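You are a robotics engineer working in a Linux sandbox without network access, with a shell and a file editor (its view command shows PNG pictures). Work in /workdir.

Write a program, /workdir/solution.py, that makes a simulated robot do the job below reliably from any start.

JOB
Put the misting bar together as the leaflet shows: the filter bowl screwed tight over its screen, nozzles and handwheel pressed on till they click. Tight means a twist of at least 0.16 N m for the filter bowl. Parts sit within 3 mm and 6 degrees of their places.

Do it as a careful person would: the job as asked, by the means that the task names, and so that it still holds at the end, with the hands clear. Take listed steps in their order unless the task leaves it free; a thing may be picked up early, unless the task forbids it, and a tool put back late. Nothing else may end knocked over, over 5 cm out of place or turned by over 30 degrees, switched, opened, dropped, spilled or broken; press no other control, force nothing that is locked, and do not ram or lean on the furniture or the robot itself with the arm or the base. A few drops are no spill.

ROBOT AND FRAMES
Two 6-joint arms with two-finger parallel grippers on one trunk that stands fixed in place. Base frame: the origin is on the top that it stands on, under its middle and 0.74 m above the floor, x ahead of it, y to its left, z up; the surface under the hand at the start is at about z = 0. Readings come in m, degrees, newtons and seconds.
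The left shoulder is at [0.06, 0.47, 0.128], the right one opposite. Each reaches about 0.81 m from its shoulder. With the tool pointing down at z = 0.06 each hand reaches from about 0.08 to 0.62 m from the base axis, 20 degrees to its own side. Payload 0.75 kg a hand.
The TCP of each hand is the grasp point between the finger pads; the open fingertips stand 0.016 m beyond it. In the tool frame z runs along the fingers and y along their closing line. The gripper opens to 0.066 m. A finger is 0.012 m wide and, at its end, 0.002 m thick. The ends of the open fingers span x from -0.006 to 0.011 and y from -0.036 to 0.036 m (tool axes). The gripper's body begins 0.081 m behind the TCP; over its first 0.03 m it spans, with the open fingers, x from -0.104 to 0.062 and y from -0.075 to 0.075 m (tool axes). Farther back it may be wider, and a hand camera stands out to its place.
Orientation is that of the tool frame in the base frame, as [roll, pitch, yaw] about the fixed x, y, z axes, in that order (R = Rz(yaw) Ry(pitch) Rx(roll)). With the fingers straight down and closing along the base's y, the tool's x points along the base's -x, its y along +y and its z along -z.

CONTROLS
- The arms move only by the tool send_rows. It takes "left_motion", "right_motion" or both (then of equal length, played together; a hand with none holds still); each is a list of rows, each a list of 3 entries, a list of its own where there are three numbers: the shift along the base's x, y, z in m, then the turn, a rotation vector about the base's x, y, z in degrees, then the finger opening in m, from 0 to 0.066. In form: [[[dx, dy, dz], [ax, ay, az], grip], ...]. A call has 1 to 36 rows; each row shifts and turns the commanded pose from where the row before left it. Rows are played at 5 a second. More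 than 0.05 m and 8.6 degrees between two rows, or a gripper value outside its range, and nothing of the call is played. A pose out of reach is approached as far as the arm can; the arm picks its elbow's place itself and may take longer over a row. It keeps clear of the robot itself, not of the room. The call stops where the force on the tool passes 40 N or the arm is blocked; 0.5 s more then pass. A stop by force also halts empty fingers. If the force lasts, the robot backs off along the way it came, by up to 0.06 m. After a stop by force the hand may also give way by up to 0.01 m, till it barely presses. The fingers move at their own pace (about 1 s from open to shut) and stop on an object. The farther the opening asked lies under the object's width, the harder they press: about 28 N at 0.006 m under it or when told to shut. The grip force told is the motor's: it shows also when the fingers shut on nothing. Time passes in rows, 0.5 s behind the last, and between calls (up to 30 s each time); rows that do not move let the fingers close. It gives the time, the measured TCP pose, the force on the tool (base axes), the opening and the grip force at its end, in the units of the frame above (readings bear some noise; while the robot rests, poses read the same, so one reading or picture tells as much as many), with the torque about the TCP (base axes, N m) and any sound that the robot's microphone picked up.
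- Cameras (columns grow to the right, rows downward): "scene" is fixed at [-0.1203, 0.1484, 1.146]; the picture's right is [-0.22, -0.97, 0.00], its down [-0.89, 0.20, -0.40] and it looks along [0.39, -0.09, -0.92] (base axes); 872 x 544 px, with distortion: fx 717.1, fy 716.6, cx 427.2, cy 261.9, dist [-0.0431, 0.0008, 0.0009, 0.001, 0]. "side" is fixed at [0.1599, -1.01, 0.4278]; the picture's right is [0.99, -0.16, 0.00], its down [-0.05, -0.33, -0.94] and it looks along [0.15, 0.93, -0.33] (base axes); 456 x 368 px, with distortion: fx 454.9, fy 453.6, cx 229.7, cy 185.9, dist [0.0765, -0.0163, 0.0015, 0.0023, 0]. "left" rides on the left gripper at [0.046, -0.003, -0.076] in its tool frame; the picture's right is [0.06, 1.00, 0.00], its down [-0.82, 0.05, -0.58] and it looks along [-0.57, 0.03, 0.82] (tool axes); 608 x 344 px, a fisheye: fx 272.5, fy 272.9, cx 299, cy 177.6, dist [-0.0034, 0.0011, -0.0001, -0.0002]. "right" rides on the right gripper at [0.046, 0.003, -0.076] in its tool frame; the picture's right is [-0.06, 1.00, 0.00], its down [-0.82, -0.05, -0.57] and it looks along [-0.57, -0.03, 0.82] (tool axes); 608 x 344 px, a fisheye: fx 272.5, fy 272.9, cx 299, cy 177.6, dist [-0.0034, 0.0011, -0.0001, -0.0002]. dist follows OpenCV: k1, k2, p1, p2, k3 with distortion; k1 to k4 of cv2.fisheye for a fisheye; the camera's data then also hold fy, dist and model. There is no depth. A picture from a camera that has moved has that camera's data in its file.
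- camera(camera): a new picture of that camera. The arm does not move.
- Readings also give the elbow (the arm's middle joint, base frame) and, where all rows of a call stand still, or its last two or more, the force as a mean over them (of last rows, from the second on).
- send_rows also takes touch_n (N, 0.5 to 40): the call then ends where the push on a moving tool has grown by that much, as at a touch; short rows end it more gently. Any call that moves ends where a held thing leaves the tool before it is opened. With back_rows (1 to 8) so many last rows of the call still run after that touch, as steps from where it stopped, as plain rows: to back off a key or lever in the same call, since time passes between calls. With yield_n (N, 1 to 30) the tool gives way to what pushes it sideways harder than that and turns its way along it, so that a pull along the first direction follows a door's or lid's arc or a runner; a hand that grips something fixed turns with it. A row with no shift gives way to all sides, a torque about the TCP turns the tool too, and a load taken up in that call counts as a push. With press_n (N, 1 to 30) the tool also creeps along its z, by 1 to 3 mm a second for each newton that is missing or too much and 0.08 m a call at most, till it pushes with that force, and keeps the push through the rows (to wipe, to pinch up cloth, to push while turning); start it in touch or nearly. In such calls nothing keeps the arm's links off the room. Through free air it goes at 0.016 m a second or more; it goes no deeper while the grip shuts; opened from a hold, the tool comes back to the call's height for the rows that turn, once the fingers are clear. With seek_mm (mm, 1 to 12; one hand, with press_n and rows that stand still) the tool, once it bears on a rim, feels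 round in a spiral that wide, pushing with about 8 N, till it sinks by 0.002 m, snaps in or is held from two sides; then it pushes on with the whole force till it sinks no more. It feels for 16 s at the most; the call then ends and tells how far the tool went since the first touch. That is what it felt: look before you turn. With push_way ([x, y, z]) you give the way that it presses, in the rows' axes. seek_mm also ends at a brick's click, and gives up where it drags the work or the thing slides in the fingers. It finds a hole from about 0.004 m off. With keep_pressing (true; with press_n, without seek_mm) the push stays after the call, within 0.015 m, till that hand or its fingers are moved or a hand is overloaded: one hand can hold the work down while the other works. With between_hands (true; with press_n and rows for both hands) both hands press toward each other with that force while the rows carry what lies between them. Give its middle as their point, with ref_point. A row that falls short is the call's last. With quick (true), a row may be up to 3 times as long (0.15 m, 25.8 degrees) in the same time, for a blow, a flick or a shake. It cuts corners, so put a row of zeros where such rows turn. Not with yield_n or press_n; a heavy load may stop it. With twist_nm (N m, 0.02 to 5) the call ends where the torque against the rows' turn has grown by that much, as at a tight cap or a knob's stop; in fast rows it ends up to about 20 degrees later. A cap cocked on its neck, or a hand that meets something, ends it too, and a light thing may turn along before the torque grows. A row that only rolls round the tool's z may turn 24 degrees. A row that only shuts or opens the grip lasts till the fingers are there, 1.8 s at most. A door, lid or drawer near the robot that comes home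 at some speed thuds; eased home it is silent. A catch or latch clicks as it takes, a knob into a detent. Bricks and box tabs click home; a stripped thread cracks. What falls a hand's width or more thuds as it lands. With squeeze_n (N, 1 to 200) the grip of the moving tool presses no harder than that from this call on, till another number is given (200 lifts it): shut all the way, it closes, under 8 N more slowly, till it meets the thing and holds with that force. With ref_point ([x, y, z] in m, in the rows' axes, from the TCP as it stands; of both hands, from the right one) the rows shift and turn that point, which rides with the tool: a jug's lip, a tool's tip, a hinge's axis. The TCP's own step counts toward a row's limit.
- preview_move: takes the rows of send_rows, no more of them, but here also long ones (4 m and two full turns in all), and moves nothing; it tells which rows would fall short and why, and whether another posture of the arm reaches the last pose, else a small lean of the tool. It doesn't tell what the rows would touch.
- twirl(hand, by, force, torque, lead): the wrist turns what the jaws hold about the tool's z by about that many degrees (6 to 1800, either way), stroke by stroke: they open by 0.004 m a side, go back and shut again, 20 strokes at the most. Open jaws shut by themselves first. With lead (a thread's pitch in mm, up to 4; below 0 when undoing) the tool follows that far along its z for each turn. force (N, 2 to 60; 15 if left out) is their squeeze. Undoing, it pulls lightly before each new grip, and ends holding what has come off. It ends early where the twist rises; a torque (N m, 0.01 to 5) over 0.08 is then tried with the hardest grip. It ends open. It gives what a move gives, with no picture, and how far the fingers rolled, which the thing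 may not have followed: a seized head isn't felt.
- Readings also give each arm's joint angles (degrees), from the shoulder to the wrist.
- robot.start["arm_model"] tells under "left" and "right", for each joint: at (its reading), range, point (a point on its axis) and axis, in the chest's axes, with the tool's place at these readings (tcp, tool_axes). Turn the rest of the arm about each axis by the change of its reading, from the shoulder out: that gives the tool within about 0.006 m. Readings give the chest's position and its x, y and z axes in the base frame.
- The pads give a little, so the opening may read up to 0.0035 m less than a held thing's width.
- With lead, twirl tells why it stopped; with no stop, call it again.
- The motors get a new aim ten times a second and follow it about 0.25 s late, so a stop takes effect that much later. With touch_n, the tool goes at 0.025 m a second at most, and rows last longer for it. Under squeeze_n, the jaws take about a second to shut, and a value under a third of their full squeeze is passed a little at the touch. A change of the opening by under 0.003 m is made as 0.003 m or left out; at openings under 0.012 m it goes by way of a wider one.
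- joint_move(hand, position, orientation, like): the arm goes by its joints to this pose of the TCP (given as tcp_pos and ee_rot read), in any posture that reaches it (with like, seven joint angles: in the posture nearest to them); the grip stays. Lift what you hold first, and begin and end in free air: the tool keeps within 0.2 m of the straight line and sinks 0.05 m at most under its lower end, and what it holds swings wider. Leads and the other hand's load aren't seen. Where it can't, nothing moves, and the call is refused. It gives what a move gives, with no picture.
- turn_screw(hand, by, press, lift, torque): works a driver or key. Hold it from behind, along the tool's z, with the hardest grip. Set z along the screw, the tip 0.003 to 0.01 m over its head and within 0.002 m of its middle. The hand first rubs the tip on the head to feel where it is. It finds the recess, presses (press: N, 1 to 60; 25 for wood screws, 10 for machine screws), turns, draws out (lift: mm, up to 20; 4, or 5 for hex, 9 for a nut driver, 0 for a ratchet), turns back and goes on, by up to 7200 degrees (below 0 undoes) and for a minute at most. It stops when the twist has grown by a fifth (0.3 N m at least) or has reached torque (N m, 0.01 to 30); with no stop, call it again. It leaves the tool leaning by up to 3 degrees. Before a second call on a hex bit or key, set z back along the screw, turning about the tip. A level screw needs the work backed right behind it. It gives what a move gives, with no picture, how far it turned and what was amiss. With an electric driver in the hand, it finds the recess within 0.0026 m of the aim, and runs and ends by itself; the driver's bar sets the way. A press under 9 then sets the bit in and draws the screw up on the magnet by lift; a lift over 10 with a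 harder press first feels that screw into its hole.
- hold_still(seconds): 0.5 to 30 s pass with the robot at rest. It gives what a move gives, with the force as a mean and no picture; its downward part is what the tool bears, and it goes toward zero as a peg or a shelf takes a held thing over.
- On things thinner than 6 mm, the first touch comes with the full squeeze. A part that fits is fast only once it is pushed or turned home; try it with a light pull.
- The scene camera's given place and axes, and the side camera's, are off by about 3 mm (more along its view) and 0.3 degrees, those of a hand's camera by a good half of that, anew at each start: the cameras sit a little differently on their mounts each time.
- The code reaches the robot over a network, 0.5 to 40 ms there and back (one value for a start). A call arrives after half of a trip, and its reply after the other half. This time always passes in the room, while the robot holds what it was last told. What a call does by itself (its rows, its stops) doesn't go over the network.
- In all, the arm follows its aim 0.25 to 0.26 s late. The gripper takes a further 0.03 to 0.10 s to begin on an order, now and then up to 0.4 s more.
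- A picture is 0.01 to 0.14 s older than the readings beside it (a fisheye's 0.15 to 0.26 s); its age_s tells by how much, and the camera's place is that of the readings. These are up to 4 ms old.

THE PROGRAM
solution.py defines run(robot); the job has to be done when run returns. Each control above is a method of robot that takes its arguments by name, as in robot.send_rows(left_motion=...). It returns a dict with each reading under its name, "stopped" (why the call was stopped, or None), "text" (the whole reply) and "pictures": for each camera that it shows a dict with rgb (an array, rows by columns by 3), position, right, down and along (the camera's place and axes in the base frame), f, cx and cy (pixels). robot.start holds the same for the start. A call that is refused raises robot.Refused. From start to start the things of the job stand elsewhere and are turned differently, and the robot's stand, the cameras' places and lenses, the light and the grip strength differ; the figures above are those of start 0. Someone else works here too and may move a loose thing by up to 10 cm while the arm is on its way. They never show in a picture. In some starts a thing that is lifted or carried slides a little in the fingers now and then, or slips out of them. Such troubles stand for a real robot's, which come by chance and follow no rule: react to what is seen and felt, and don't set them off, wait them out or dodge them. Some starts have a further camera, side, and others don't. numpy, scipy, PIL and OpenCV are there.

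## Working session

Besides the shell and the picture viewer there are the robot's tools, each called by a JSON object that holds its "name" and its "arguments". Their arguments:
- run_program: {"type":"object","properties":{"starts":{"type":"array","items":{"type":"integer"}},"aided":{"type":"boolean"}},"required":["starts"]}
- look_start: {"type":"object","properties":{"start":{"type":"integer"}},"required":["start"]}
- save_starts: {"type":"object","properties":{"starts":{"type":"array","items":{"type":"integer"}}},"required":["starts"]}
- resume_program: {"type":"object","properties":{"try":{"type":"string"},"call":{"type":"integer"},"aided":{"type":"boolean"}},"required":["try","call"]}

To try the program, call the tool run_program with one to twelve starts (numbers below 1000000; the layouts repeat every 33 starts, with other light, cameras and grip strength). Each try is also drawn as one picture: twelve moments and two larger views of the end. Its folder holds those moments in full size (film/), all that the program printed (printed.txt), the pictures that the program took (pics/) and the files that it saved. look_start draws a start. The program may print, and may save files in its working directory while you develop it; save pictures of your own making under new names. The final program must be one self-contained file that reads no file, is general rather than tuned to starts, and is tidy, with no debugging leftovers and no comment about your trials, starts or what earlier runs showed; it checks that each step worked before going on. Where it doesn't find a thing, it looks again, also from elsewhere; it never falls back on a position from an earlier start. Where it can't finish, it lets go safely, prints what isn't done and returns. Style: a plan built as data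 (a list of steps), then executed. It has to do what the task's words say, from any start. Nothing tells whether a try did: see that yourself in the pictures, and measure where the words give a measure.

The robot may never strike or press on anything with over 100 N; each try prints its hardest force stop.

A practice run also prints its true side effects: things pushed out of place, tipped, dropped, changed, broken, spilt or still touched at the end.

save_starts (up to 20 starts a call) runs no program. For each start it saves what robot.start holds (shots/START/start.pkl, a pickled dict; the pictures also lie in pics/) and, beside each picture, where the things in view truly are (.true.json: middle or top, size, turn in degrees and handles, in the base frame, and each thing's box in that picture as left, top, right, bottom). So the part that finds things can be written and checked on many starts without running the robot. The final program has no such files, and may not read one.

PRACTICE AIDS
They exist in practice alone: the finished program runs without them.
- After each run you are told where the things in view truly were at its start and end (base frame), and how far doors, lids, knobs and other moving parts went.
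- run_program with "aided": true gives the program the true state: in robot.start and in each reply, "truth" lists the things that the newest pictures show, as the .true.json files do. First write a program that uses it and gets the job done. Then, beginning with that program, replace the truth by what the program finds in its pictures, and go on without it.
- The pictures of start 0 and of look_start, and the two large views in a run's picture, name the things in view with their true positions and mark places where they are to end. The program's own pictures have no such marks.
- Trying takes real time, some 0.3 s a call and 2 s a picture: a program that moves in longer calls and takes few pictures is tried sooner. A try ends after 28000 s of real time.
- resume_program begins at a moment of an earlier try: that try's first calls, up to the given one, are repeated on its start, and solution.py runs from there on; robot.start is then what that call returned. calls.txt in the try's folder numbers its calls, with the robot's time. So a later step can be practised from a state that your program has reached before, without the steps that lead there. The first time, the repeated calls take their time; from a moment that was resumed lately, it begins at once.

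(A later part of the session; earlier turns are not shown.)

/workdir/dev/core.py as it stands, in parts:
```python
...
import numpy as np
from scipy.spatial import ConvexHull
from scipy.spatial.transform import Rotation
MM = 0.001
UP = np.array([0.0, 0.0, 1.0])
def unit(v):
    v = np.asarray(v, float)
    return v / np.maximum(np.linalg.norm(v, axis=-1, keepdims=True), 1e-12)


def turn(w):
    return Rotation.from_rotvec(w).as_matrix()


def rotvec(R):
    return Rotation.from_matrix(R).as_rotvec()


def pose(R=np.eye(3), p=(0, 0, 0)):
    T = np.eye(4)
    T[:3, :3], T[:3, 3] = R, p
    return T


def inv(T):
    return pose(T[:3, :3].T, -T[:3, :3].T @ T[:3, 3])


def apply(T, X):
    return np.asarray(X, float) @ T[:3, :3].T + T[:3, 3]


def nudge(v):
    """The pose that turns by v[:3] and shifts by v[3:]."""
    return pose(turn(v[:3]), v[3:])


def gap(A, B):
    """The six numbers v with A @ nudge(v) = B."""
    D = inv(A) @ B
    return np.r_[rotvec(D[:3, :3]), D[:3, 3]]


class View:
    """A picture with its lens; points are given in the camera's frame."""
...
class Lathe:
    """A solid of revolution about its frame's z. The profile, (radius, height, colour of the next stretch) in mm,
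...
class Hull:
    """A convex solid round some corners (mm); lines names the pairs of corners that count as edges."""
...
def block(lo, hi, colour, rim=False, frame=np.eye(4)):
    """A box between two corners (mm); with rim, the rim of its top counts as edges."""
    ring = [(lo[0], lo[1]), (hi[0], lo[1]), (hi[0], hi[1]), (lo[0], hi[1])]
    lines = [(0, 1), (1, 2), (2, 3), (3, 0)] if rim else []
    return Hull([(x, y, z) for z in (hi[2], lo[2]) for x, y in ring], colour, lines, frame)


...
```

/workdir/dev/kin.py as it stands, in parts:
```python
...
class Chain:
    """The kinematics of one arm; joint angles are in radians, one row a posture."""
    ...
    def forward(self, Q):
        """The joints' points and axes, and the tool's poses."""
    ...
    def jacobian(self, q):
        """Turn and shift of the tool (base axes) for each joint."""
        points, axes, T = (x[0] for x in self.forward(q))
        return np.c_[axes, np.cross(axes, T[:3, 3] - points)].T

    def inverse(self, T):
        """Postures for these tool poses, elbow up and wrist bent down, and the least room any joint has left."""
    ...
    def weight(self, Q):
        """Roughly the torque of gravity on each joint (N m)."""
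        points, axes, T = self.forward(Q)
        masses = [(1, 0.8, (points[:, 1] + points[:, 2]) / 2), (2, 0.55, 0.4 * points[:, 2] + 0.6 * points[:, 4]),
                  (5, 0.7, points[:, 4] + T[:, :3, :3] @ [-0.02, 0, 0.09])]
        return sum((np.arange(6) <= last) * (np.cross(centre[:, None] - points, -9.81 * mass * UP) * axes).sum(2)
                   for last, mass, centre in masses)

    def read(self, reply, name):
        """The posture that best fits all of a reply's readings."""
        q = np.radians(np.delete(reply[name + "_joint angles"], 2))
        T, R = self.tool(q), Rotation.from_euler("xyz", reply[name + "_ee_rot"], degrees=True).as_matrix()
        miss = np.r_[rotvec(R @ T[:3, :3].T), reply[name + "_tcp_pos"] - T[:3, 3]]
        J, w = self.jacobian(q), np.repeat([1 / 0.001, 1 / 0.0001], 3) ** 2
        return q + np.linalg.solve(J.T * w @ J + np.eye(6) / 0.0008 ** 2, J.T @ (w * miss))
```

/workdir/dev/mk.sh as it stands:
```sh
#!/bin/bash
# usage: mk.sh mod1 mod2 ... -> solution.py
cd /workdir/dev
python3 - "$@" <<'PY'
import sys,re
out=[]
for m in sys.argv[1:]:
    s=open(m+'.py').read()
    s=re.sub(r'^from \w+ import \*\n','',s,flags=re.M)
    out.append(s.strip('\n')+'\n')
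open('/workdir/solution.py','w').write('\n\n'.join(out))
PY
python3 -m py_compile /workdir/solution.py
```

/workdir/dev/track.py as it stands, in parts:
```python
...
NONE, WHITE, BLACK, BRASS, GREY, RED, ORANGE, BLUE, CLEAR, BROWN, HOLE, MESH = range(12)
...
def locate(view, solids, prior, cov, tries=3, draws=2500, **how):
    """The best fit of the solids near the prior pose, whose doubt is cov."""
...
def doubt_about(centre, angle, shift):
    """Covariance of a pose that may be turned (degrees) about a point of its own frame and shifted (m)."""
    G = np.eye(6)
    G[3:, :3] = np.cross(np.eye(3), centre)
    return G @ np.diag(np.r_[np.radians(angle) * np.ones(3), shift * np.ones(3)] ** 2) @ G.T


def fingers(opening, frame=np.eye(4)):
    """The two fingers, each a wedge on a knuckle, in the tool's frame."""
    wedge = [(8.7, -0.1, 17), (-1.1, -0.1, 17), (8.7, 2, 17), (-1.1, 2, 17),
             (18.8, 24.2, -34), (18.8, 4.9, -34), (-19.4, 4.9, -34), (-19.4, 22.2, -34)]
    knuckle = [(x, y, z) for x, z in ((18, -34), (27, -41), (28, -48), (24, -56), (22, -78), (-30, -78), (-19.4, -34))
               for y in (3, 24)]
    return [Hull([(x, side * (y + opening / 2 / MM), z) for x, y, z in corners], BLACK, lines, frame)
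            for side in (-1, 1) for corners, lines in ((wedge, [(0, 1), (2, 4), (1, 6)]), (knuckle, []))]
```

View /workdir/dev/a.png

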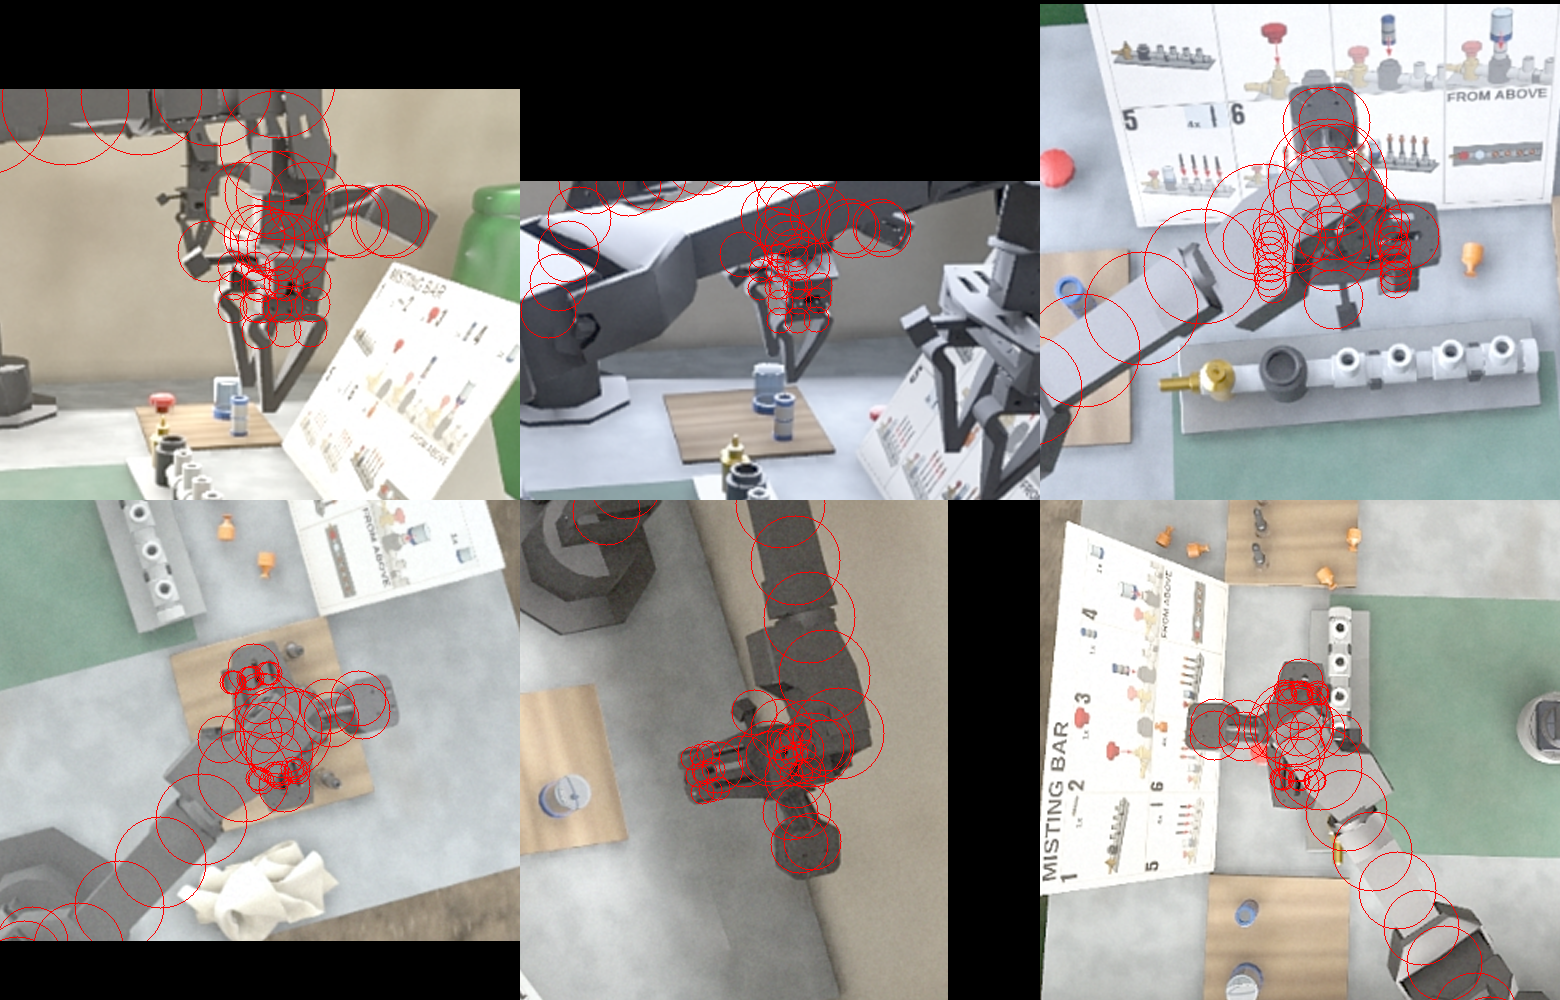

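```bash
cd /workdir/dev; python3 - <<'E'
s=open('track.py').read()
i=s.index('def fingers(')
s=s[:i].rstrip()+'\n'
open('track.py','w').write(s)
E
cat > shapes.py <<'E'
from track import *


def at(x=0.0, y=0.0, z=0.0):
    return pose(p=np.array([x, y, z]) * MM)


def about_z(angle):
    return pose(turn([0, 0, angle]))


def fingers(opening, frame=np.eye(4)):
    """The two fingers, each a wedge on a knuckle, in the tool's frame."""
    wedge = [(8, -0.1, 16.3), (-1.8, -0.1, 16.3), (8, 2, 16.3), (-1.8, 2, 16.3),
             (18.1, 24.2, -34.7), (18.1, 4.9, -34.7), (-20.1, 4.9, -34.7), (-20.1, 22.2, -34.7)]
    knuckle = [(x, y, z) for x, z in ((17, -35), (26, -42), (27, -49), (23, -57), (21, -79), (-31, -79), (-20, -35))
               for y in (3, 24)]
    return [Hull([(x, side * (y + opening / 2 / MM), z) for x, y, z in corners], BLACK, lines, frame)
            for side in (-1, 1) for corners, lines in ((wedge, [(0, 1), (2, 4), (1, 6)]), (knuckle, []))]


STEM, HEAD, SOCKETS = -124.2, -62.2, (-0.5, 47.5, 95.5, 143.5)


def pipe_solids():
    """The pipe on its plate; x runs from the hose barb to the end cap."""
    along = pose(turn([0, np.pi / 2, 0]), [0, 0, 29.8 * MM])
    solids = [
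        block([-167.7, -44.3, 0], [182.5, 44.3, 8.4], GREY, rim=True),
        Lathe([(0, -181.7, BRASS), (6.8, -181.7, BRASS), (6.8, -151.7, BRASS), (10.6, -151.7, BRASS),
               (10.6, -142.4, WHITE), (12.6, -142.4, WHITE), (12.6, 165.2, WHITE), (16, 165.2, WHITE),
               (16, 179.3, WHITE), (0, 179.3, NONE)], along),
        Lathe([(15.8, 9.9, BRASS), (15.8, 49.8, BRASS), (8.85, 54.2, BRASS), (8.85, 66, BRASS), (3.7, 66, BRASS),
               (3.7, 73.7, BRASS), (2.1, 80, BRASS), (0, 80, NONE)], at(STEM)),
        Lathe([(22.7, 9.8, BLACK), (22.7, 55.5, BLACK), (17.2, 55.5, BLACK), (17.2, 67.3, BLACK), (13.2, 67.3, BLACK),
               (13.2, 54, BLACK), (0, 54, NONE)], at(HEAD), [0, 1, 3, 4])]
    for x in SOCKETS:
        solids.append(Lathe([(11, 29.8, WHITE), (11, 70.4, WHITE), (7.4, 70.4, WHITE), (5.9, 69.4, HOLE),
                             (5.9, 50, HOLE), (0, 50, NONE)], at(x), [1, 3]))
        solids.append(Lathe([(0, x - 16, WHITE), (15.4, x - 16, WHITE), (15.4, x + 16, WHITE), (0, x + 16, NONE)], along))
    return solids + [block([x - 5.1, side * 10.7, 8.4], [x + 5.1, side * 16.5, 35.1], BLACK, rim=True)
                     for x in (24.3, 120.4) for side in (-1, 1)]


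PIPE = pipe_solids()
E
cat > world.py <<'E'
from shapes import *
from kin import *


class Prism:
    """An obstacle: a box between two corners (mm) in some frame, grown sideways by a radius."""

    def __init__(self, lo, hi, frame=np.eye(4), radius=0.0):
        lo, hi = np.array(lo) * MM, np.array(hi) * MM
        centre = frame @ pose(p=(lo + hi) / 2)
        self.back, self.half, self.radius = inv(centre), (hi - lo) / 2, radius * MM
        reach = np.abs(centre[:3, :3]) @ (self.half + [self.radius, self.radius, 0])
        self.lo, self.hi = centre[:3, 3] - reach, centre[:3, 3] + reach

    def distance(self, X):
        x, y, z = (np.abs(apply(self.back, X)) - self.half).T
        flat = np.hypot(np.maximum(x, 0), np.maximum(y, 0)) + np.minimum(np.maximum(x, y), 0) - self.radius
        return np.hypot(np.maximum(flat, 0), np.maximum(z, 0)) + np.minimum(np.maximum(flat, z), 0)


def rod(radius, z0, z1, frame):
    return Prism([0, 0, z0], [0, 0, z1], frame, radius)


def clearance(balls, obstacles, enough=0.03):
    """The least distance of each row of balls (x, y, z, radius) from the obstacles."""
    flat = balls.reshape(-1, 4)
    lo, hi = (flat[:, :3] - flat[:, 3:] - enough).T.copy(), (flat[:, :3] + flat[:, 3:] + enough).T.copy()
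    least = np.full(len(flat), enough)
    for thing in obstacles:
        near = np.flatnonzero(((lo < thing.hi[:, None]) & (hi > thing.lo[:, None])).all(0))
        if len(near):
            least[near] = np.minimum(least[near], thing.distance(flat[near, :3]) - flat[near, 3])
    return least.reshape(balls.shape[:-1]).min(-1)


def hand_balls(opening):
    """Balls that cover the gripper, with a margin that grows away from the fingertips."""
    balls = [(x, y, -98, 25) for x in (-14, 10) for y in (-57, -28, 0, 28, 57)]
    balls += [(-86, 0, -112, 38), (-55, 0, -120, 33), (50, 0, -86, 20), (35, 0, -105, 24), (0, 0, -130, 47),
              (0, 0, -165, 47)]
    for side in (-1, 1):
        balls += [(x, side * (opening / 2 / MM + 13.5), z, 15) for x in (-19, -1, 16) for z in (-44, -60, -76)]
        for z in (16.3, 11, 4, -4, -13, -23, -34):
            k = (16.3 - z) / 51
            balls += [(x, side * (opening / 2 / MM + y), z, 1.5 + 3 * k)
                      for x in np.linspace(-1.8 - 18.3 * k, 8 + 10.1 * k, 3 + (k > 0.5)) for y in (5 * k, 2 + 22 * k)]
    return np.array(balls) * MM


def carried(T, balls):
    """The balls as they lie in each of the frames T."""
    centres = np.einsum("nij,kj->nki", T[:, :3, :3], balls[:, :3]) + T[:, None, :3, 3]
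    return np.concatenate([centres, np.broadcast_to(balls[:, 3:], centres.shape[:2] + (1,))], 2)


def arm_balls(chain, Q, tool_balls):
    """Balls that cover the arm in each posture: the upper arm's five first, then forearm and tool."""
    points, axes, T = chain.forward(Q)
    shoulder, elbow, wrist = points[:, 1], points[:, 2], points[:, 4]
    corner = elbow - np.sin(chain.crook) * np.cross(axes[:, 1], elbow - shoulder)
    links = [(shoulder, corner, t, 0.055) for t in (0.4, 0.55, 0.7, 0.85, 1)]
    links += [(elbow, wrist, t, 0.05 if t < 0.8 else 0.06) for t in np.linspace(0, 1, 8)]
    balls = np.stack([np.c_[a + (b - a) * t, np.full(len(T), r)] for a, b, t, r in links], 1)
    return np.concatenate([balls, carried(T, tool_balls)], 1)


TABLE = Prism([-2000, -2000, -500], [2000, 2000, 0])
FIXTURES = [Prism([-2000, 645, 0], [2000, 900, 2000]), rod(62, 0, 25, at()), rod(32, 0, 1100, at())]


def stand(chain):
    """The foot and the shoulder housing of an arm."""
    foot = pose(p=chain.shoulder * [1, 1, 0])
    return [rod(105, 0, 14, foot), rod(68, 0, 160, foot), Prism([-170, -55, 0], [0, 55, 75], foot)]


def route(start, goal, waypoints, is_free):
    """The shortest chain of postures from start to goal by way of the waypoints whose every leg is free, or None."""
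    nodes = np.vstack([start, goal, waypoints])
    cost = np.linalg.norm((nodes[:, None] - nodes) * [1, 1, 0.8, 0.4, 0.5, 0.3], axis=2) + 0.15
    checked = set()
    for _ in range(150):
        before = dijkstra(cost, indices=0, return_predecessors=True)[1]
        if before[1] < 0:
            break
        path = [1]
        while path[0]:
            path.insert(0, before[path[0]])
        for a, b in zip(path, path[1:]):
            if (a, b) not in checked and not is_free(nodes[a], nodes[b]):
                cost[a, b] = cost[b, a] = np.inf
                break
            checked.add((a, b))
        else:
            return nodes[path]
    return None
E
sed -i 's/^from scipy.spatial import ConvexHull/from scipy.linalg import block_diag\nfrom scipy.sparse.csgraph import dijkstra\nfrom scipy.spatial import ConvexHull/' core.py
cat > rig.py <<'E'
from world import *

HANDS = ("left", "right")


class Trouble(Exception):
    """A step did not go as meant."""


class Gauge:
    """A Kalman filter for the joints' zero errors, the cameras' mounts and the pipe's place."""

    SLOT = {"left": 0, "right": 12, "scene": 24, "pipe": 30}

    def __init__(self, start, chains):
        self.chains, self.x = chains, np.zeros(36)
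        self.mounts = {name: inv(chain.tool(chain.read(start, name))) @ View(start["pictures"][name]).given
                       for name, chain in chains.items()}
        arm = [np.diag(np.radians([1, 0.7, 1, 2.5, 2.5, 2.5]) ** 2), doubt_about([0, 0, 0], 0.25, 0.002)]
        self.cov = block_diag(*arm, *arm, doubt_about([0, 0, 0], 0.35, 0.004), np.zeros((6, 6)))
        self.pipe_guess = np.eye(4)

    def share(self, name, x, skip=0):
        first = self.SLOT[name] + skip
        return (self.x if x is None else x)[first:first + 6]

    def offsets(self, name, x=None):
        return self.share(name, x)

    def mount(self, name, x=None):
        return self.mounts[name] @ nudge(self.share(name, x, 6))

    def pipe(self, x=None):
        return self.pipe_guess @ nudge(self.share("pipe", x))

    def camera(self, view, x=None):
        if view.name == "scene":
            return view.given @ nudge(self.share("scene", x))
        chain = self.chains[view.name]
        return chain.tool(view.read + self.offsets(view.name, x)) @ self.mount(view.name, x)

    def loosen_pipe(self, angle, shift, guess=None):
        """Allow for the pipe having turned (degrees) and slid (m) on the table, or begin anew from a guess."""
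        if guess is not None:
            self.pipe_guess, self.x[30:], self.cov[30:], self.cov[:, 30:] = guess, 0, 0, 0
        self.cov[30:, 30:] += np.diag(np.array([1e-4, 1e-4, np.radians(angle), shift, shift, 1e-5]) ** 2)

    def slope(self, predict, origin, x):
        v = gap(origin, predict(x))
        return v, np.stack([gap(origin, predict(x + d)) - v for d in np.eye(36) * 1e-6], 1) / 1e-6

    def sight(self, view, solids, predict, blur, least, **how):
        """Fit solids to a picture where predict(x) expects them, and learn from the fit if it scores enough."""
        prior = predict(self.x)
        H = self.slope(predict, prior, self.x)[1]
        fit = locate(view, solids, prior, 2 * H @ self.cov @ H.T + 4 * blur, **how)
        if fit.score >= least:
            soften = np.linalg.inv(np.eye(6) + fit.info @ blur)
            info, pull, x = soften @ fit.info, soften @ fit.pull, self.x
            for _ in range(2):
                v, H = self.slope(predict, fit.T, x)
                cov = np.linalg.solve(np.eye(36) + self.cov @ H.T @ info @ H, self.cov)
                x = self.x + cov @ H.T @ (pull - info @ (v + H @ (self.x - x)))
            self.x, self.cov = x, (cov + cov.T) / 2
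        return fit


def between(A, B, shares):
    """Poses on the straight way from A to B."""
    w = rotvec(B[:3, :3] @ A[:3, :3].T)
    return np.array([pose(turn(w * s) @ A[:3, :3], A[:3, 3] + (B[:3, 3] - A[:3, 3]) * s) for s in shares])


class Arm:
    """Moves one arm to true postures, allowing for its joints' zero errors, give and friction."""

    GIVE = np.radians([0.2, 0.195, 0.17, 0.6, 0.6, 0.6])
    FRICTION = np.radians([0.26, 0.05, 0.2, 0.17, 0.1, 0.28])
    LOAD_FRICTION = np.radians([0, 0.11, 0.1, 0, 0, 0])
    WIDEST = 0.066

    def __init__(self, robot, name, gauge):
        self.robot, self.name, self.gauge, self.chain = robot, name, gauge, gauge.chains[name]
        self.side, self.trim, self.push = np.zeros(6), np.zeros(6), np.zeros(3)
        self.grip, self.heard = self.WIDEST, ""
        self.note(robot.start)
        self.lose_aim()

    @property
    def q(self):
        return self.read + self.gauge.offsets(self.name)

    @property
    def tool(self):
        return self.chain.tool(self.q)

    @property
    def goal(self):
        return self.wanted + self.gauge.offsets(self.name)

    def note(self, reply):
        self.reply, self.read = reply, self.chain.read(reply, self.name)
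        self.opening, self.force = reply[self.name + "_opening"], np.array(reply[self.name + "_ft_force"])
        self.heard += reply["text"]

    def lose_aim(self):
        """After a stop the commanded pose is known only roughly, till regain_aim sets it afresh."""
        self.aim, self.wanted, self.aim_known = self.chain.tool(self.read), self.read, False
        self.trim, self.push = np.zeros(6), np.zeros(3)

    def regain_aim(self):
        if not self.aim_known:
            self.side, self.trim = np.zeros(6), np.zeros(6)
            q = self.commands(self.read[None], self.side, np.zeros((1, 3)))[0]
            T = self.chain.tool(q)
            try:
                self.note(self.robot.joint_move(
                    hand=self.name, position=T[:3, 3].tolist(), like=np.degrees(np.insert(q, 2, 0)).tolist(),
                    orientation=Rotation.from_matrix(T[:3, :3]).as_euler("xyz", degrees=True).tolist()))
            except self.robot.Refused:
                return
            self.aim, self.wanted, self.aim_known = T, self.read, not self.reply["stopped"]

    def commands(self, reads, sides, pushes):
        """The joint aims that bring the readings there while the tool pushes with these forces."""
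        points, axes, T = self.chain.forward(reads)
        load = self.chain.weight(reads) - np.einsum("nji,ni->nj", np.cross(axes, T[:, None, :3, 3] - points), pushes)
        return reads - self.GIVE * load + sides * (self.FRICTION + self.LOAD_FRICTION * np.abs(load)) + self.trim

    def send(self, aims, rest=0, **how):
        """Play rows through these commanded poses, then so many rows at rest."""
        rows = []
        for T in aims:
            shift, w = T[:3, 3] - self.aim[:3, 3], np.degrees(rotvec(T[:3, :3] @ self.aim[:3, :3].T))
            n = 1 + int(max(np.linalg.norm(shift) / 0.049, np.linalg.norm(w) / 8.5))
            rows += [[(shift / n).tolist(), (w / n).tolist(), self.grip]] * n
            self.aim = T
        rows += [[[0, 0, 0], [0, 0, 0], self.grip]] * rest
        for first in range(0, len(rows), 36):
            try:
                self.note(self.robot.send_rows(**{self.name + "_motion": rows[first:first + 36]}, **how))
                stopped = self.reply["stopped"]
            except self.robot.Refused as refusal:
                stopped = str(refusal)
            if stopped:
                self.lose_aim()
                raise Trouble(stopped)

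    def follow(self, Q, push=(0, 0, 0), rest=2):
        """Go through true postures, one a row, while the tool's push changes evenly to the one given."""
        reads, sides = Q - self.gauge.offsets(self.name), []
        for step in np.diff(np.vstack([self.wanted, reads]), axis=0):
            self.side = np.where(np.abs(step) > 3e-4, np.sign(step), self.side)
            sides.append(self.side)
        pushes = np.linspace(self.push, push, len(Q) + 1)[1:]
        self.wanted, self.push = reads[-1], pushes[-1]
        self.send(self.chain.forward(self.commands(reads, np.array(sides), pushes))[2], rest)

    def swing(self, q, rest=2):
        """Go evenly in all joints, easing in and out."""
        start = self.goal
        rows = 2 + int(np.linalg.norm((q - start) * [14, 14, 13, 9, 10, 9]))
        self.trim = self.trim * 0.7 ** (rows - 2)
        share = np.linspace(0, 1, rows + 1)[1:, None]
        self.follow(start + (q - start) * (share - 0.1 * np.sin(2 * np.pi * share)), rest=rest)

    def slide(self, T, step=0.012, push=(0, 0, 0), rest=2):
        """Take the tool along a straight line, by at most so much a row."""
        start = self.chain.tool(self.goal)
        v = gap(start, T)
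        rows = 1 + int(max(np.linalg.norm(v[3:]) / step, np.linalg.norm(v[:3]) * 0.2 / step,
                           np.linalg.norm(push - self.push) / 5))
        Q, room = self.chain.inverse(between(start, T, np.linspace(0, 1, rows + 1)[1:]))
        if room.min() < -0.1 or np.abs(np.diff(np.vstack([self.goal, Q]), axis=0)).max() > 0.8:
            raise Trouble("the way leaves the arm's reach")
        self.follow(Q, push, rest)

    def miss(self, point):
        """How far a point of the tool (in its frame) lies from where it is wanted."""
        return apply(self.tool, point) - apply(self.chain.tool(self.goal), point)

    def settle(self, point, across=0.7 * MM, height=1.5 * MM):
        """Nudge the joints till that point of the tool is where it is wanted."""
        for _ in range(8):
            miss = self.miss(point)
            if np.linalg.norm(miss / [across, across, height]) < 1:
                break
            error = self.wanted - self.read
            points, axes, T = (x[0] for x in self.chain.forward(self.read))
            effect = np.cross(axes, apply(T, point) - points) * error[:, None] / [across, across, height]
            worth = effect @ -unit(miss / [across, across, height]) > 0.2
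            self.side = np.where(worth, np.sign(error), self.side)
            self.trim = np.clip(self.trim + 0.8 * error * worth, -0.03, 0.03)
            self.follow(self.goal[None])

    def fingers_to(self, opening, **how):
        self.grip = float(np.clip(opening, 0, self.WIDEST))
        self.send([], rest=2, **how)
E
cat > dbg.py <<'E'
from rig import *
import pickle, traceback, time
np.set_printoptions(linewidth=200,suppress=True,precision=2)
def toolR(yaw=0,pitch=0,roll=0): return Rotation.from_euler('ZYX',[yaw,-pitch,roll],degrees=True).as_matrix()@np.diag([-1.,1,-1])
OUT=open('out.txt','w')
def say(*a): print(*a,file=OUT,flush=True)
E
cat > e2.py <<'E'
from dbg import *
def run(robot):
    try: main(robot)
    except Exception: say(traceback.format_exc())
def main(robot):
    chains={h:Chain(robot.start,h) for h in HANDS}; g=Gauge(robot.start,chains); rng=np.random.default_rng(2)
    for h,s in (('left',1),('right',-1)):
        a=Arm(robot,h,g); a.regain_aim(); say('sync',a.aim_known,np.degrees(a.read-a.wanted))
        a.swing(np.radians([0,-25,95,0,80,0]))
        for k in range(10):
            while True:
                p=np.array([rng.uniform(.2,.33),s*rng.uniform(-.05,.4),.22])
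                T=pose(toolR(rng.uniform(-40,40)-s*30,rng.uniform(-10,45),rng.uniform(-20,20)),p)
                Q,room=a.chain.inverse(T)
                if room[0]>.1 and abs(Q[0,3])<1.3 and Q[0,1]>-.3: break
            pt=np.array([0,0,.03]); a.swing(Q[0]); m=[a.miss(pt)*1000]
            a.slide(pose(p=[0,0,-.04])@T); m.append(a.miss(pt)*1000)
            n=[]; f=a.follow
            def ff(*x,**k): f(*x,**k); n.append(np.linalg.norm(a.miss(pt)[:2])*1000)
            a.follow=ff; a.settle(pt,.5*MM); del a.follow; m.append(a.miss(pt)*1000)
            a.slide(pose(p=[0,0,-.05])@T,step=.004); m.append(a.miss(pt)*1000)
            say(h,*m,np.array(n))
        a.swing(np.radians([0,-25,95,0,80,0]))
    say(a.reply['text'])
E
./mk.sh core track shapes kin world rig dbg e2
```

```text
(no output)
```

{"name": "run_program", "arguments": {"starts": [2]}}

```text
start 2: the program ran to its end; ended at 315 s after 202 calls; force stops 0; side effects: none; picture: runs/009_start2/film.png
truly, at the start (base frame, m): misting pipe middle [0.246, 0.004, 0.04], turned -91.0 degrees; black riser middle [0.404, -0.249, 0.053], turned -92.0 degrees; black riser middle [0.402, -0.301, 0.053], turned -92.0 degrees; black riser middle [0.4, -0.353, 0.053], turned -92.0 degrees; black riser middle [0.397, -0.405, 0.053], turned -92.0 degrees; filter screen middle [0.371, 0.275, 0.037], turned -88.0 degrees; orange mist nozzle middle [0.309, -0.408, 0.018], turned -70.0 degrees; orange mist nozzle middle [0.195, -0.251, 0.01], turned 56.0 degrees; orange mist nozzle middle [0.352, -0.074, 0.01], turned 146.0 degrees; orange mist nozzle middle [0.455, -0.335, 0.018], turned -76.0 degrees; filter bowl middle [0.369, 0.37, 0.04], turned -178.0 degrees; red handwheel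 middle [0.285, 0.251, 0.022], turned 165.0 degrees; seed cloth middle [0.277, -0.5, 0.024], its own corners [[0.178, -0.481, 0.014], [0.252, -0.509, 0.001], [0.369, -0.518, 0.001], [0.269, -0.46, 0.038]], 14% lying open; parts board middle [0.356, -0.325, 0.012], turned -92.0 degrees; parts board middle [0.33, 0.339, 0.004], turned -88.0 degrees
truly, at the end (base frame, m): misting pipe middle [0.246, 0.004, 0.04], turned -91.0 degrees; black riser middle [0.404, -0.249, 0.053], turned -92.0 degrees; black riser middle [0.402, -0.301, 0.053], turned -92.0 degrees; black riser middle [0.4, -0.353, 0.053], turned -92.0 degrees; black riser middle [0.397, -0.405, 0.053], turned -92.0 degrees; filter screen middle [0.371, 0.275, 0.037], turned -88.0 degrees; orange mist nozzle middle [0.309, -0.408, 0.018], turned -70.0 degrees; orange mist nozzle middle [0.195, -0.251, 0.01], turned 56.0 degrees; orange mist nozzle middle [0.352, -0.074, 0.01], turned 146.0 degrees; orange mist nozzle middle [0.455, -0.335, 0.018], turned -76.0 degrees; filter bowl middle [0.369, 0.37, 0.04], turned -178.0 degrees; red handwheel middle [0.285, 0.251, 0.022], turned 165.0 degrees; seed cloth middle [0.277, -0.5, 0.024], its own corners [[0.178, -0.481, 0.014], [0.252, -0.509, 0.001], [0.369, -0.518, 0.001], [0.269, -0.46, 0.038]], 14% lying open; parts board middle [0.356, -0.325, 0.012], turned -92.0 degrees; parts board middle [0.33, 0.339, 0.004], turned -88.0 degrees
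```

```bash
cd /workdir; cat runs/009_start2/out.txt
```

```text
sync True [0. 0. 0. 0. 0. 0.]
left [ 0.63 -0.18  0.22] [-1.12 -0.06 -0.17] [ 1.96  0.04 -0.68] [ 1.31  2.25 -1.78] [2.26 0.73 2.15 3.07 0.7  0.62 1.9  1.96]
left [0.36 0.02 0.33] [ 0.9   1.27 -0.78] [-1.63  2.32 -3.72] [-1.03  0.6  -0.51] [1.76 1.87 2.42 2.   1.99 1.66 1.77 2.84]
left [ 0.75 -0.03 -0.67] [-0.02  1.04 -1.34] [ 0.02 -0.24 -3.08] [ 1.64  1.37 -2.12] [0.79 1.05 3.15 2.16 2.59 1.28 1.32 0.24]
left [-0.62  0.43 -0.87] [-1.15 -0.21 -0.24] [-0.12 -0.26  0.04] [-0.75 -0.62  1.66] [1.9  0.92 1.69 1.54 0.29]
left [-0.15  0.07  0.76] [-1.04  0.82  0.1 ] [ 0.08 -0.42  0.73] [-1.25 -0.81  0.22] [1.48 1.46 0.97 2.86 2.66 1.93 0.87 0.43]
left [-0.85  0.75 -0.3 ] [-1.22 -0.1  -0.37] [-0.75  1.02 -2.29] [-0.37  0.69 -0.19] [1.62 2.27 1.21 2.59 2.73 2.36 1.01 1.26]
left [-0.06 -0.53  1.28] [-1.1   0.41  0.02] [ 0.01  1.03 -0.94] [-0.35  1.06 -2.2 ] [1.65 2.02 2.06 1.25 1.52 2.28 1.79 1.03]
left [-0.39  1.19 -0.49] [-1.41  0.06  0.31] [ 0.15  0.31 -0.73] [-0.91  0.54 -0.17] [1.6  2.07 0.72 0.34]
left [-0.77  0.13  1.84] [-0.75  0.88  0.29] [ 0.14 -0.2   1.13] [-0.   -0.34  0.38] [1.02 1.39 0.24]
left [-0.13  0.36  0.99] [-1.27  0.57  0.88] [ 0.36 -0.17 -0.51] [0.41 0.5  0.26] [0.4]
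sync True [0. 0. 0. 0. 0. 0.]
right [ 0.65  0.01 -0.19] [ 0.28 -0.46  0.21] [ 0.79 -1.57 -1.74] [ 0.68 -2.42 -2.25] [1.72 0.93 2.49 1.26 0.9  1.29 2.01 1.76]
right [ 0.41  0.35 -0.65] [-0.36 -0.56  0.08] [ 0.6  -1.03 -1.91] [ 0.84 -0.26  0.45] [1.95 1.98 1.55 0.92 1.22 1.59 1.06 1.2 ]
right [ 0.31 -0.64  1.58] [ 0.02 -0.9  -0.5 ] [1.66 0.31 1.76] [ 1.15 -1.24  0.79] [1.41 2.69 1.66 0.6  0.41 1.24 0.91 1.69]
right [ 0.35 -0.99  1.4 ] [ 0.31 -0.81  0.68] [-0.72  1.39  2.15] [-0.94  1.1   2.54] [0.51 2.31 1.11 0.67 1.12 1.18 1.87 1.56]
right [0.73 0.18 1.24] [ 0.44 -0.27  1.01] [-1.73  0.75 -2.83] [-2.06  0.38 -0.8 ] [0.68 1.25 1.7  0.86 1.76 1.15 0.98 1.89]
right [-0.09 -1.49  0.29] [ 0.   -1.78  1.04] [ 1.43 -0.78 -2.07] [ 1.46 -1.19 -1.15] [0.95 0.7  1.73 1.54 0.25 0.67 1.87 1.63]
right [-0.92 -0.46 -0.26] [-0.95 -1.06  0.85] [ 1.92 -1.3  -2.27] [ 1.57 -1.13 -1.34] [1.6  2.53 1.76 1.13 1.27 1.1  1.35 2.32]
right [ 0.18 -0.98  0.59] [ 0.92 -1.5   1.82] [ 0.45 -0.04  0.38] [ 0.78 -1.22  0.31] [0.99 0.81 0.45]
right [ 0.06 -0.47  1.04] [-0.32 -1.57  1.68] [ 0.13 -0.48  0.53] [-0.25 -0.77  0.49] [0.74 0.78 1.39 2.47 1.46 0.47 0.81 0.5 ]
right [-0.03 -0.89  1.85] [-0.97 -1.75  0.39] [ 0.03 -1.88  0.02] [ 0.73 -1.27  0.28] [1.44 0.58 0.45 1.08 2.81 1.44 2.52 1.88]
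time_s: 315.5
left_tcp_pos: [0.3682, 0.4721, 0.3548]
left_ee_rot: [179.6, 30.0, 179.9]
left_ft_force: [1.3, 0.4, 1.8]
left_mean force: [0.92, 0.11, 1.22]
left_ft_torque: [0.03, -0.03, -0.02]
left_opening: 0.0659
left_grasp_force: 0.1
left_joint angles: [-0.2, -25.1, 0.0, 95.0, -0.2, 80.1, -0.3]
left_elbow: [-0.013, 0.4701, 0.4249]
right_tcp_pos: [0.3691, -0.4709, 0.356]
right_ee_rot: [-180.0, 29.9, 180.0]
right_ft_force: [1.5, -0.1, 1.2]
right_mean force: [1.15, 0.4, 1.3]
right_ft_torque: [-0.01, 0.02, -0.03]
right_opening: 0.0659
right_grasp_force: 0.1
right_joint angles: [-0.2, -24.8, 0.0, 94.5, 0.1, 80.5, -0.2]
right_elbow: [-0.0121, -0.47, 0.4252]
right joints allow a turn about the tool's z of: [170.0, -170.0]
chest position: [-0.0001, 0.0001, 0.1279]
chest axes: [[1.0, 0.0, 0.0], [0.0, 1.0, 0.0], [0.0, 0.0, 1.0]]
```

```bash
cd /workdir/dev; cat > e3.py <<'E'
from dbg import *
def run(robot):
    try: main(robot)
    except Exception: say(traceback.format_exc())
def main(robot):
    chains={h:Chain(robot.start,h) for h in HANDS}; g=Gauge(robot.start,chains); out={}
    a=Arm(robot,'right',g); a.regain_aim()
    Q=a.chain.inverse(pose(toolR(30,10),[.3,-.05,.2]))[0][0]; a.swing(Q)
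    qc=a.chain.inverse(a.aim)[0][0]
    for j in range(6):
        st=np.radians(.25 if j in (1,2) else .12); L=[]
        for d in [6]+[1]*3+[-1]*10+[1]*10+[-7,7,-4,4,-2,2,0,0]:
            qc=qc+np.eye(6)[j]*st*d; a.send([a.chain.tool(qc)],rest=2); L.append(np.r_[qc,a.read])
        qc=qc-np.eye(6)[j]*st*9; out[j]=np.degrees(L)
    pickle.dump(out,open('h.pkl','wb'))
E
./mk.sh core track shapes kin world rig dbg e3
```

```text
(no output)
```

{"name": "run_program", "arguments": {"starts": [2]}}

```text
start 2: the program ran to its end; ended at 222 s after 194 calls; force stops 0; side effects: none; picture: runs/010_start2/film.png
truly, at the start (base frame, m): misting pipe middle [0.246, 0.004, 0.04], turned -91.0 degrees; black riser middle [0.404, -0.249, 0.053], turned -92.0 degrees; black riser middle [0.402, -0.301, 0.053], turned -92.0 degrees; black riser middle [0.4, -0.353, 0.053], turned -92.0 degrees; black riser middle [0.397, -0.405, 0.053], turned -92.0 degrees; filter screen middle [0.371, 0.275, 0.037], turned -88.0 degrees; orange mist nozzle middle [0.309, -0.408, 0.018], turned -70.0 degrees; orange mist nozzle middle [0.195, -0.251, 0.01], turned 56.0 degrees; orange mist nozzle middle [0.352, -0.074, 0.01], turned 146.0 degrees; orange mist nozzle middle [0.455, -0.335, 0.018], turned -76.0 degrees; filter bowl middle [0.369, 0.37, 0.04], turned -178.0 degrees; red handwheel middle [0.285, 0.251, 0.022], turned 165.0 degrees; seed cloth middle [0.277, -0.5, 0.024], its own corners [[0.178, -0.481, 0.014], [0.252, -0.509, 0.001], [0.369, -0.518, 0.001], [0.269, -0.46, 0.038]], 14% lying open; parts board middle [0.356, -0.325, 0.012], turned -92.0 degrees; parts board middle [0.33, 0.339, 0.004], turned -88.0 degrees
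truly, at the end (base frame, m): misting pipe middle [0.246, 0.004, 0.04], turned -91.0 degrees; black riser middle [0.404, -0.249, 0.053], turned -92.0 degrees; black riser middle [0.402, -0.301, 0.053], turned -92.0 degrees; black riser middle [0.4, -0.353, 0.053], turned -92.0 degrees; black riser middle [0.397, -0.405, 0.053], turned -92.0 degrees; filter screen middle [0.371, 0.275, 0.037], turned -88.0 degrees; orange mist nozzle middle [0.309, -0.408, 0.018], turned -70.0 degrees; orange mist nozzle middle [0.195, -0.251, 0.01], turned 56.0 degrees; orange mist nozzle middle [0.352, -0.074, 0.01], turned 146.0 degrees; orange mist nozzle middle [0.455, -0.335, 0.018], turned -76.0 degrees; filter bowl middle [0.369, 0.37, 0.04], turned -178.0 degrees; red handwheel middle [0.285, 0.251, 0.022], turned 165.0 degrees; leaflet middle [0.548, 0.019, 0.133], turned -92.0 degrees; parts board middle [0.33, 0.339, 0.004], turned -88.0 degrees; parts board middle [0.356, -0.325, 0.012], turned -92.0 degrees
```

```bash
cd /workdir; cat runs/010_start2/out.txt; python3 - <<'E'
import pickle,numpy as np
np.set_printoptions(linewidth=250,suppress=True,precision=2,floatmode='fixed',sign=' ')
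o=pickle.load(open('runs/010_start2/h.pkl','rb'))
for j,L in o.items():
    print(j,'cmd',L[:,j]-L[0,j]); print('  got',L[:,6+j]-L[0,j]); print('  others sd',(L[:,6:]-L[:,:6]).std(0))
E
```

```text
0 cmd [ 0.00  0.12  0.24  0.36  0.24  0.12  0.00 -0.12 -0.24 -0.36 -0.48 -0.60 -0.72 -0.84 -0.72 -0.60 -0.48 -0.36 -0.24 -0.12  0.00  0.12  0.24  0.36 -0.48  0.36 -0.12  0.36  0.12  0.36  0.36  0.36]
  got [-0.31 -0.15  0.03  0.03  0.04  0.01  0.01  0.01  0.01 -0.13 -0.25 -0.40 -0.50 -0.60 -0.60 -0.60 -0.60 -0.60 -0.57 -0.46 -0.33 -0.17 -0.06  0.06 -0.31  0.15  0.12  0.12  0.12  0.12  0.12  0.12]
  others sd [ 0.22  0.05  0.11  0.05  0.13  0.07]
1 cmd [ 0.00  0.25  0.50  0.75  0.50  0.25  0.00 -0.25 -0.50 -0.75 -1.00 -1.25 -1.50 -1.75 -1.50 -1.25 -1.00 -0.75 -0.50 -0.25  0.00  0.25  0.50  0.75 -1.00  0.75 -0.25  0.75  0.25  0.75  0.75  0.75]
  got [ 0.52  0.49  0.89  1.32  1.32  1.31  1.31  1.30  1.31  0.95  0.94  0.52  0.41 -0.13 -0.12 -0.12 -0.13 -0.10 -0.10  0.17  0.16  0.56  1.04  1.13  0.88  0.94  0.92  1.04  1.03  1.13  1.13  1.13]
  others sd [ 0.02  0.59  0.06  0.07  0.18  0.07]
2 cmd [ 0.00  0.25  0.50  0.75  0.50  0.25  0.00 -0.25 -0.50 -0.75 -1.00 -1.25 -1.50 -1.75 -1.50 -1.25 -1.00 -0.75 -0.50 -0.25  0.00  0.25  0.50  0.75 -1.00  0.75 -0.25  0.75  0.25  0.75  0.75  0.75]
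  got [-0.08  0.33  0.62  0.98  0.99  0.97  0.96  0.55  0.21 -0.06 -0.04 -0.35 -0.49 -0.93 -0.93 -0.94 -0.86 -0.39 -0.39  0.12  0.23  0.66  0.84  0.96 -0.10  1.23  1.04  0.99  0.98  1.15  1.15  1.15]
  others sd [ 0.01  0.09  0.32  0.07  0.18  0.04]
3 cmd [ 0.00  0.12  0.24  0.36  0.24  0.12  0.00 -0.12 -0.24 -0.36 -0.48 -0.60 -0.72 -0.84 -0.72 -0.60 -0.48 -0.36 -0.24 -0.12  0.00  0.12  0.24  0.36 -0.48  0.36 -0.12  0.36  0.12  0.36  0.36  0.36]
  got [-0.20 -0.20  0.22  0.22  0.22  0.22  0.23  0.23 -0.36 -0.35 -0.35 -0.35 -0.33 -0.89 -0.55 -0.55 -0.55 -0.55 -0.18 -0.18 -0.18  0.20  0.20  0.20 -0.39  0.45 -0.09  0.32  0.32  0.32  0.32  0.32]
  others sd [ 0.02  0.02  0.12  0.16  0.06  0.01]
4 cmd [ 0.00  0.12  0.24  0.36  0.24  0.12  0.00 -0.12 -0.24 -0.36 -0.48 -0.60 -0.72 -0.84 -0.72 -0.60 -0.48 -0.36 -0.24 -0.12  0.00  0.12  0.24  0.36 -0.48  0.36 -0.12  0.36  0.12  0.36  0.36  0.36]
  got [-0.04 -0.10  0.54  0.54  0.54 -0.05 -0.05 -0.05 -0.05 -0.05 -0.54 -0.55 -0.55 -0.55 -0.55 -0.54 -0.54 -0.56 -0.03 -0.03 -0.03  0.46  0.45  0.31 -0.11  0.44 -0.15  0.17  0.35  0.36  0.36  0.36]
  others sd [ 0.01  0.01  0.06  0.03  0.17  0.01]
5 cmd [ 0.00  0.12  0.24  0.36  0.24  0.12  0.00 -0.12 -0.24 -0.36 -0.48 -0.60 -0.72 -0.84 -0.72 -0.60 -0.48 -0.36 -0.24 -0.12  0.00  0.12  0.24  0.36 -0.48  0.36 -0.12  0.36  0.12  0.36  0.36  0.36]
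  got [-0.48 -0.48  0.06  0.06  0.06  0.06  0.06  0.06  0.06  0.06 -0.37 -0.37 -0.37 -0.67 -0.67 -0.67 -0.58 -0.57 -0.54 -0.54 -0.54 -0.54  0.13  0.13 -0.24 -0.06 -0.06 -0.06 -0.06 -0.06 -0.06 -0.06]
  others sd [ 0.01  0.01  0.01  0.08  0.16  0.29]
```

```bash
cd /workdir/dev
python3 - <<'E'
s=open('rig.py').read()
i=s.index('    def settle('); j=s.index('    def fingers_to')
s=s[:i]+'''    def settle(self, point, way=-UP, near=0.9 * MM):
        """Bring that point of the tool onto its line of approach. The joints stick in small moves, so each try backs
        off and comes in again."""
        T = self.chain.tool(self.goal)
        for _ in range(5):
            miss = self.miss(point)
            if np.linalg.norm(miss - 0.6 * way * (miss @ way)) < near:
                break
            self.trim = self.trim - 0.6 * np.linalg.pinv(self.chain.jacobian(self.q), 0.02)[:, 3:] @ miss
            self.follow(self.chain.inverse([pose(p=-way * back * MM) @ T for back in (6, 12, 12, 6, 0)])[0])

'''+s[j:]
s=s.replace("np.radians([0.26, 0.05, 0.2, 0.17, 0.1, 0.28])","np.radians([0.26, 0.05, 0.15, 0.12, 0.03, 0.28])")
s=s.replace('''        for step in np.diff(np.vstack([self.wanted, reads]), axis=0):
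''','''        for step in np.diff(np.vstack([self.wanted, reads]) , axis=0):
''').replace("reads]) , axis","reads]), axis")
s=s.replace('''            self.trim = self.trim - 0.6 * np.linalg.pinv(self.chain.jacobian(self.q), 0.02)[:, 3:] @ miss
''','''            change = -0.6 * np.linalg.pinv(self.chain.jacobian(self.q), 0.02)[:, 3:] @ miss
            self.trim = self.trim + change
            if abs(change[0]) > 3e-4:
                self.side = np.r_[np.sign(change[0]), self.side[1:]]
''')
open('rig.py','w').write(s)
s=open('e2.py').read()
s=s.replace("a.settle(pt,.5*MM)","a.settle(pt)").replace("a.slide(pose(p=[0,0,-.04])@T); m.append(a.miss(pt)*1000)","a.slide(pose(p=[0,0,-.04])@T); m.append(a.miss(pt)*1000); R.append(np.r_[a.side,np.degrees(a.read-a.wanted)])").replace("m=[a.miss(pt)*1000]","m=[a.miss(pt)*1000]; R0.append(np.r_[a.side,np.degrees(a.read-a.wanted)])").replace("out={}","").replace("rng=np.random.default_rng(2)","rng=np.random.default_rng(2); R=[]; R0=[]").replace("say(a.reply['text'])","for r in (R0,R): r=np.array(r); say(np.array([np.linalg.lstsq(np.c_[np.ones(len(r)),r[:,j]],r[:,6+j],rcond=None)[0] for j in range(6)]).T,r[:,:6].mean(0),r[:,6:].mean(0),r[:,6:].std(0))").replace("rng.uniform(-10,45),rng.uniform(-20,20)","*((0,0) if k%2 else (rng.uniform(-10,55),rng.uniform(-20,20)))")
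open('e2.py','w').write(s)
E
./mk.sh core track shapes kin world rig dbg e2
```

```text
(no output)
```

{"name": "run_program", "arguments": {"starts": [2]}}

```text
start 2: the program ran to its end; ended at 220 s after 98 calls; force stops 0; side effects: none; picture: runs/011_start2/film.png
truly, at the start (base frame, m): misting pipe middle [0.246, 0.004, 0.04], turned -91.0 degrees; black riser middle [0.404, -0.249, 0.053], turned -92.0 degrees; black riser middle [0.402, -0.301, 0.053], turned -92.0 degrees; black riser middle [0.4, -0.353, 0.053], turned -92.0 degrees; black riser middle [0.397, -0.405, 0.053], turned -92.0 degrees; filter screen middle [0.371, 0.275, 0.037], turned -88.0 degrees; orange mist nozzle middle [0.309, -0.408, 0.018], turned -70.0 degrees; orange mist nozzle middle [0.195, -0.251, 0.01], turned 56.0 degrees; orange mist nozzle middle [0.352, -0.074, 0.01], turned 146.0 degrees; orange mist nozzle middle [0.455, -0.335, 0.018], turned -76.0 degrees; filter bowl middle [0.369, 0.37, 0.04], turned -178.0 degrees; red handwheel middle [0.285, 0.251, 0.022], turned 165.0 degrees; seed cloth middle [0.277, -0.5, 0.024], its own corners [[0.178, -0.481, 0.014], [0.252, -0.509, 0.001], [0.369, -0.518, 0.001], [0.269, -0.46, 0.038]], 14% lying open; parts board middle [0.356, -0.325, 0.012], turned -92.0 degrees; parts board middle [0.33, 0.339, 0.004], turned -88.0 degrees
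truly, at the end (base frame, m): misting pipe middle [0.246, 0.004, 0.04], turned -91.0 degrees; black riser middle [0.404, -0.249, 0.053], turned -92.0 degrees; black riser middle [0.402, -0.301, 0.053], turned -92.0 degrees; black riser middle [0.4, -0.353, 0.053], turned -92.0 degrees; black riser middle [0.397, -0.405, 0.053], turned -92.0 degrees; filter screen middle [0.371, 0.275, 0.037], turned -88.0 degrees; orange mist nozzle middle [0.309, -0.408, 0.018], turned -70.0 degrees; orange mist nozzle middle [0.195, -0.251, 0.01], turned 56.0 degrees; orange mist nozzle middle [0.352, -0.074, 0.01], turned 146.0 degrees; orange mist nozzle middle [0.455, -0.335, 0.018], turned -76.0 degrees; filter bowl middle [0.369, 0.37, 0.04], turned -178.0 degrees; red handwheel middle [0.285, 0.251, 0.022], turned 165.0 degrees; seed cloth middle [0.277, -0.5, 0.024], its own corners [[0.178, -0.481, 0.014], [0.252, -0.509, 0.001], [0.369, -0.518, 0.001], [0.269, -0.46, 0.038]], 14% lying open; parts board middle [0.356, -0.325, 0.012], turned -92.0 degrees; parts board middle [0.33, 0.339, 0.004], turned -88.0 degrees
```

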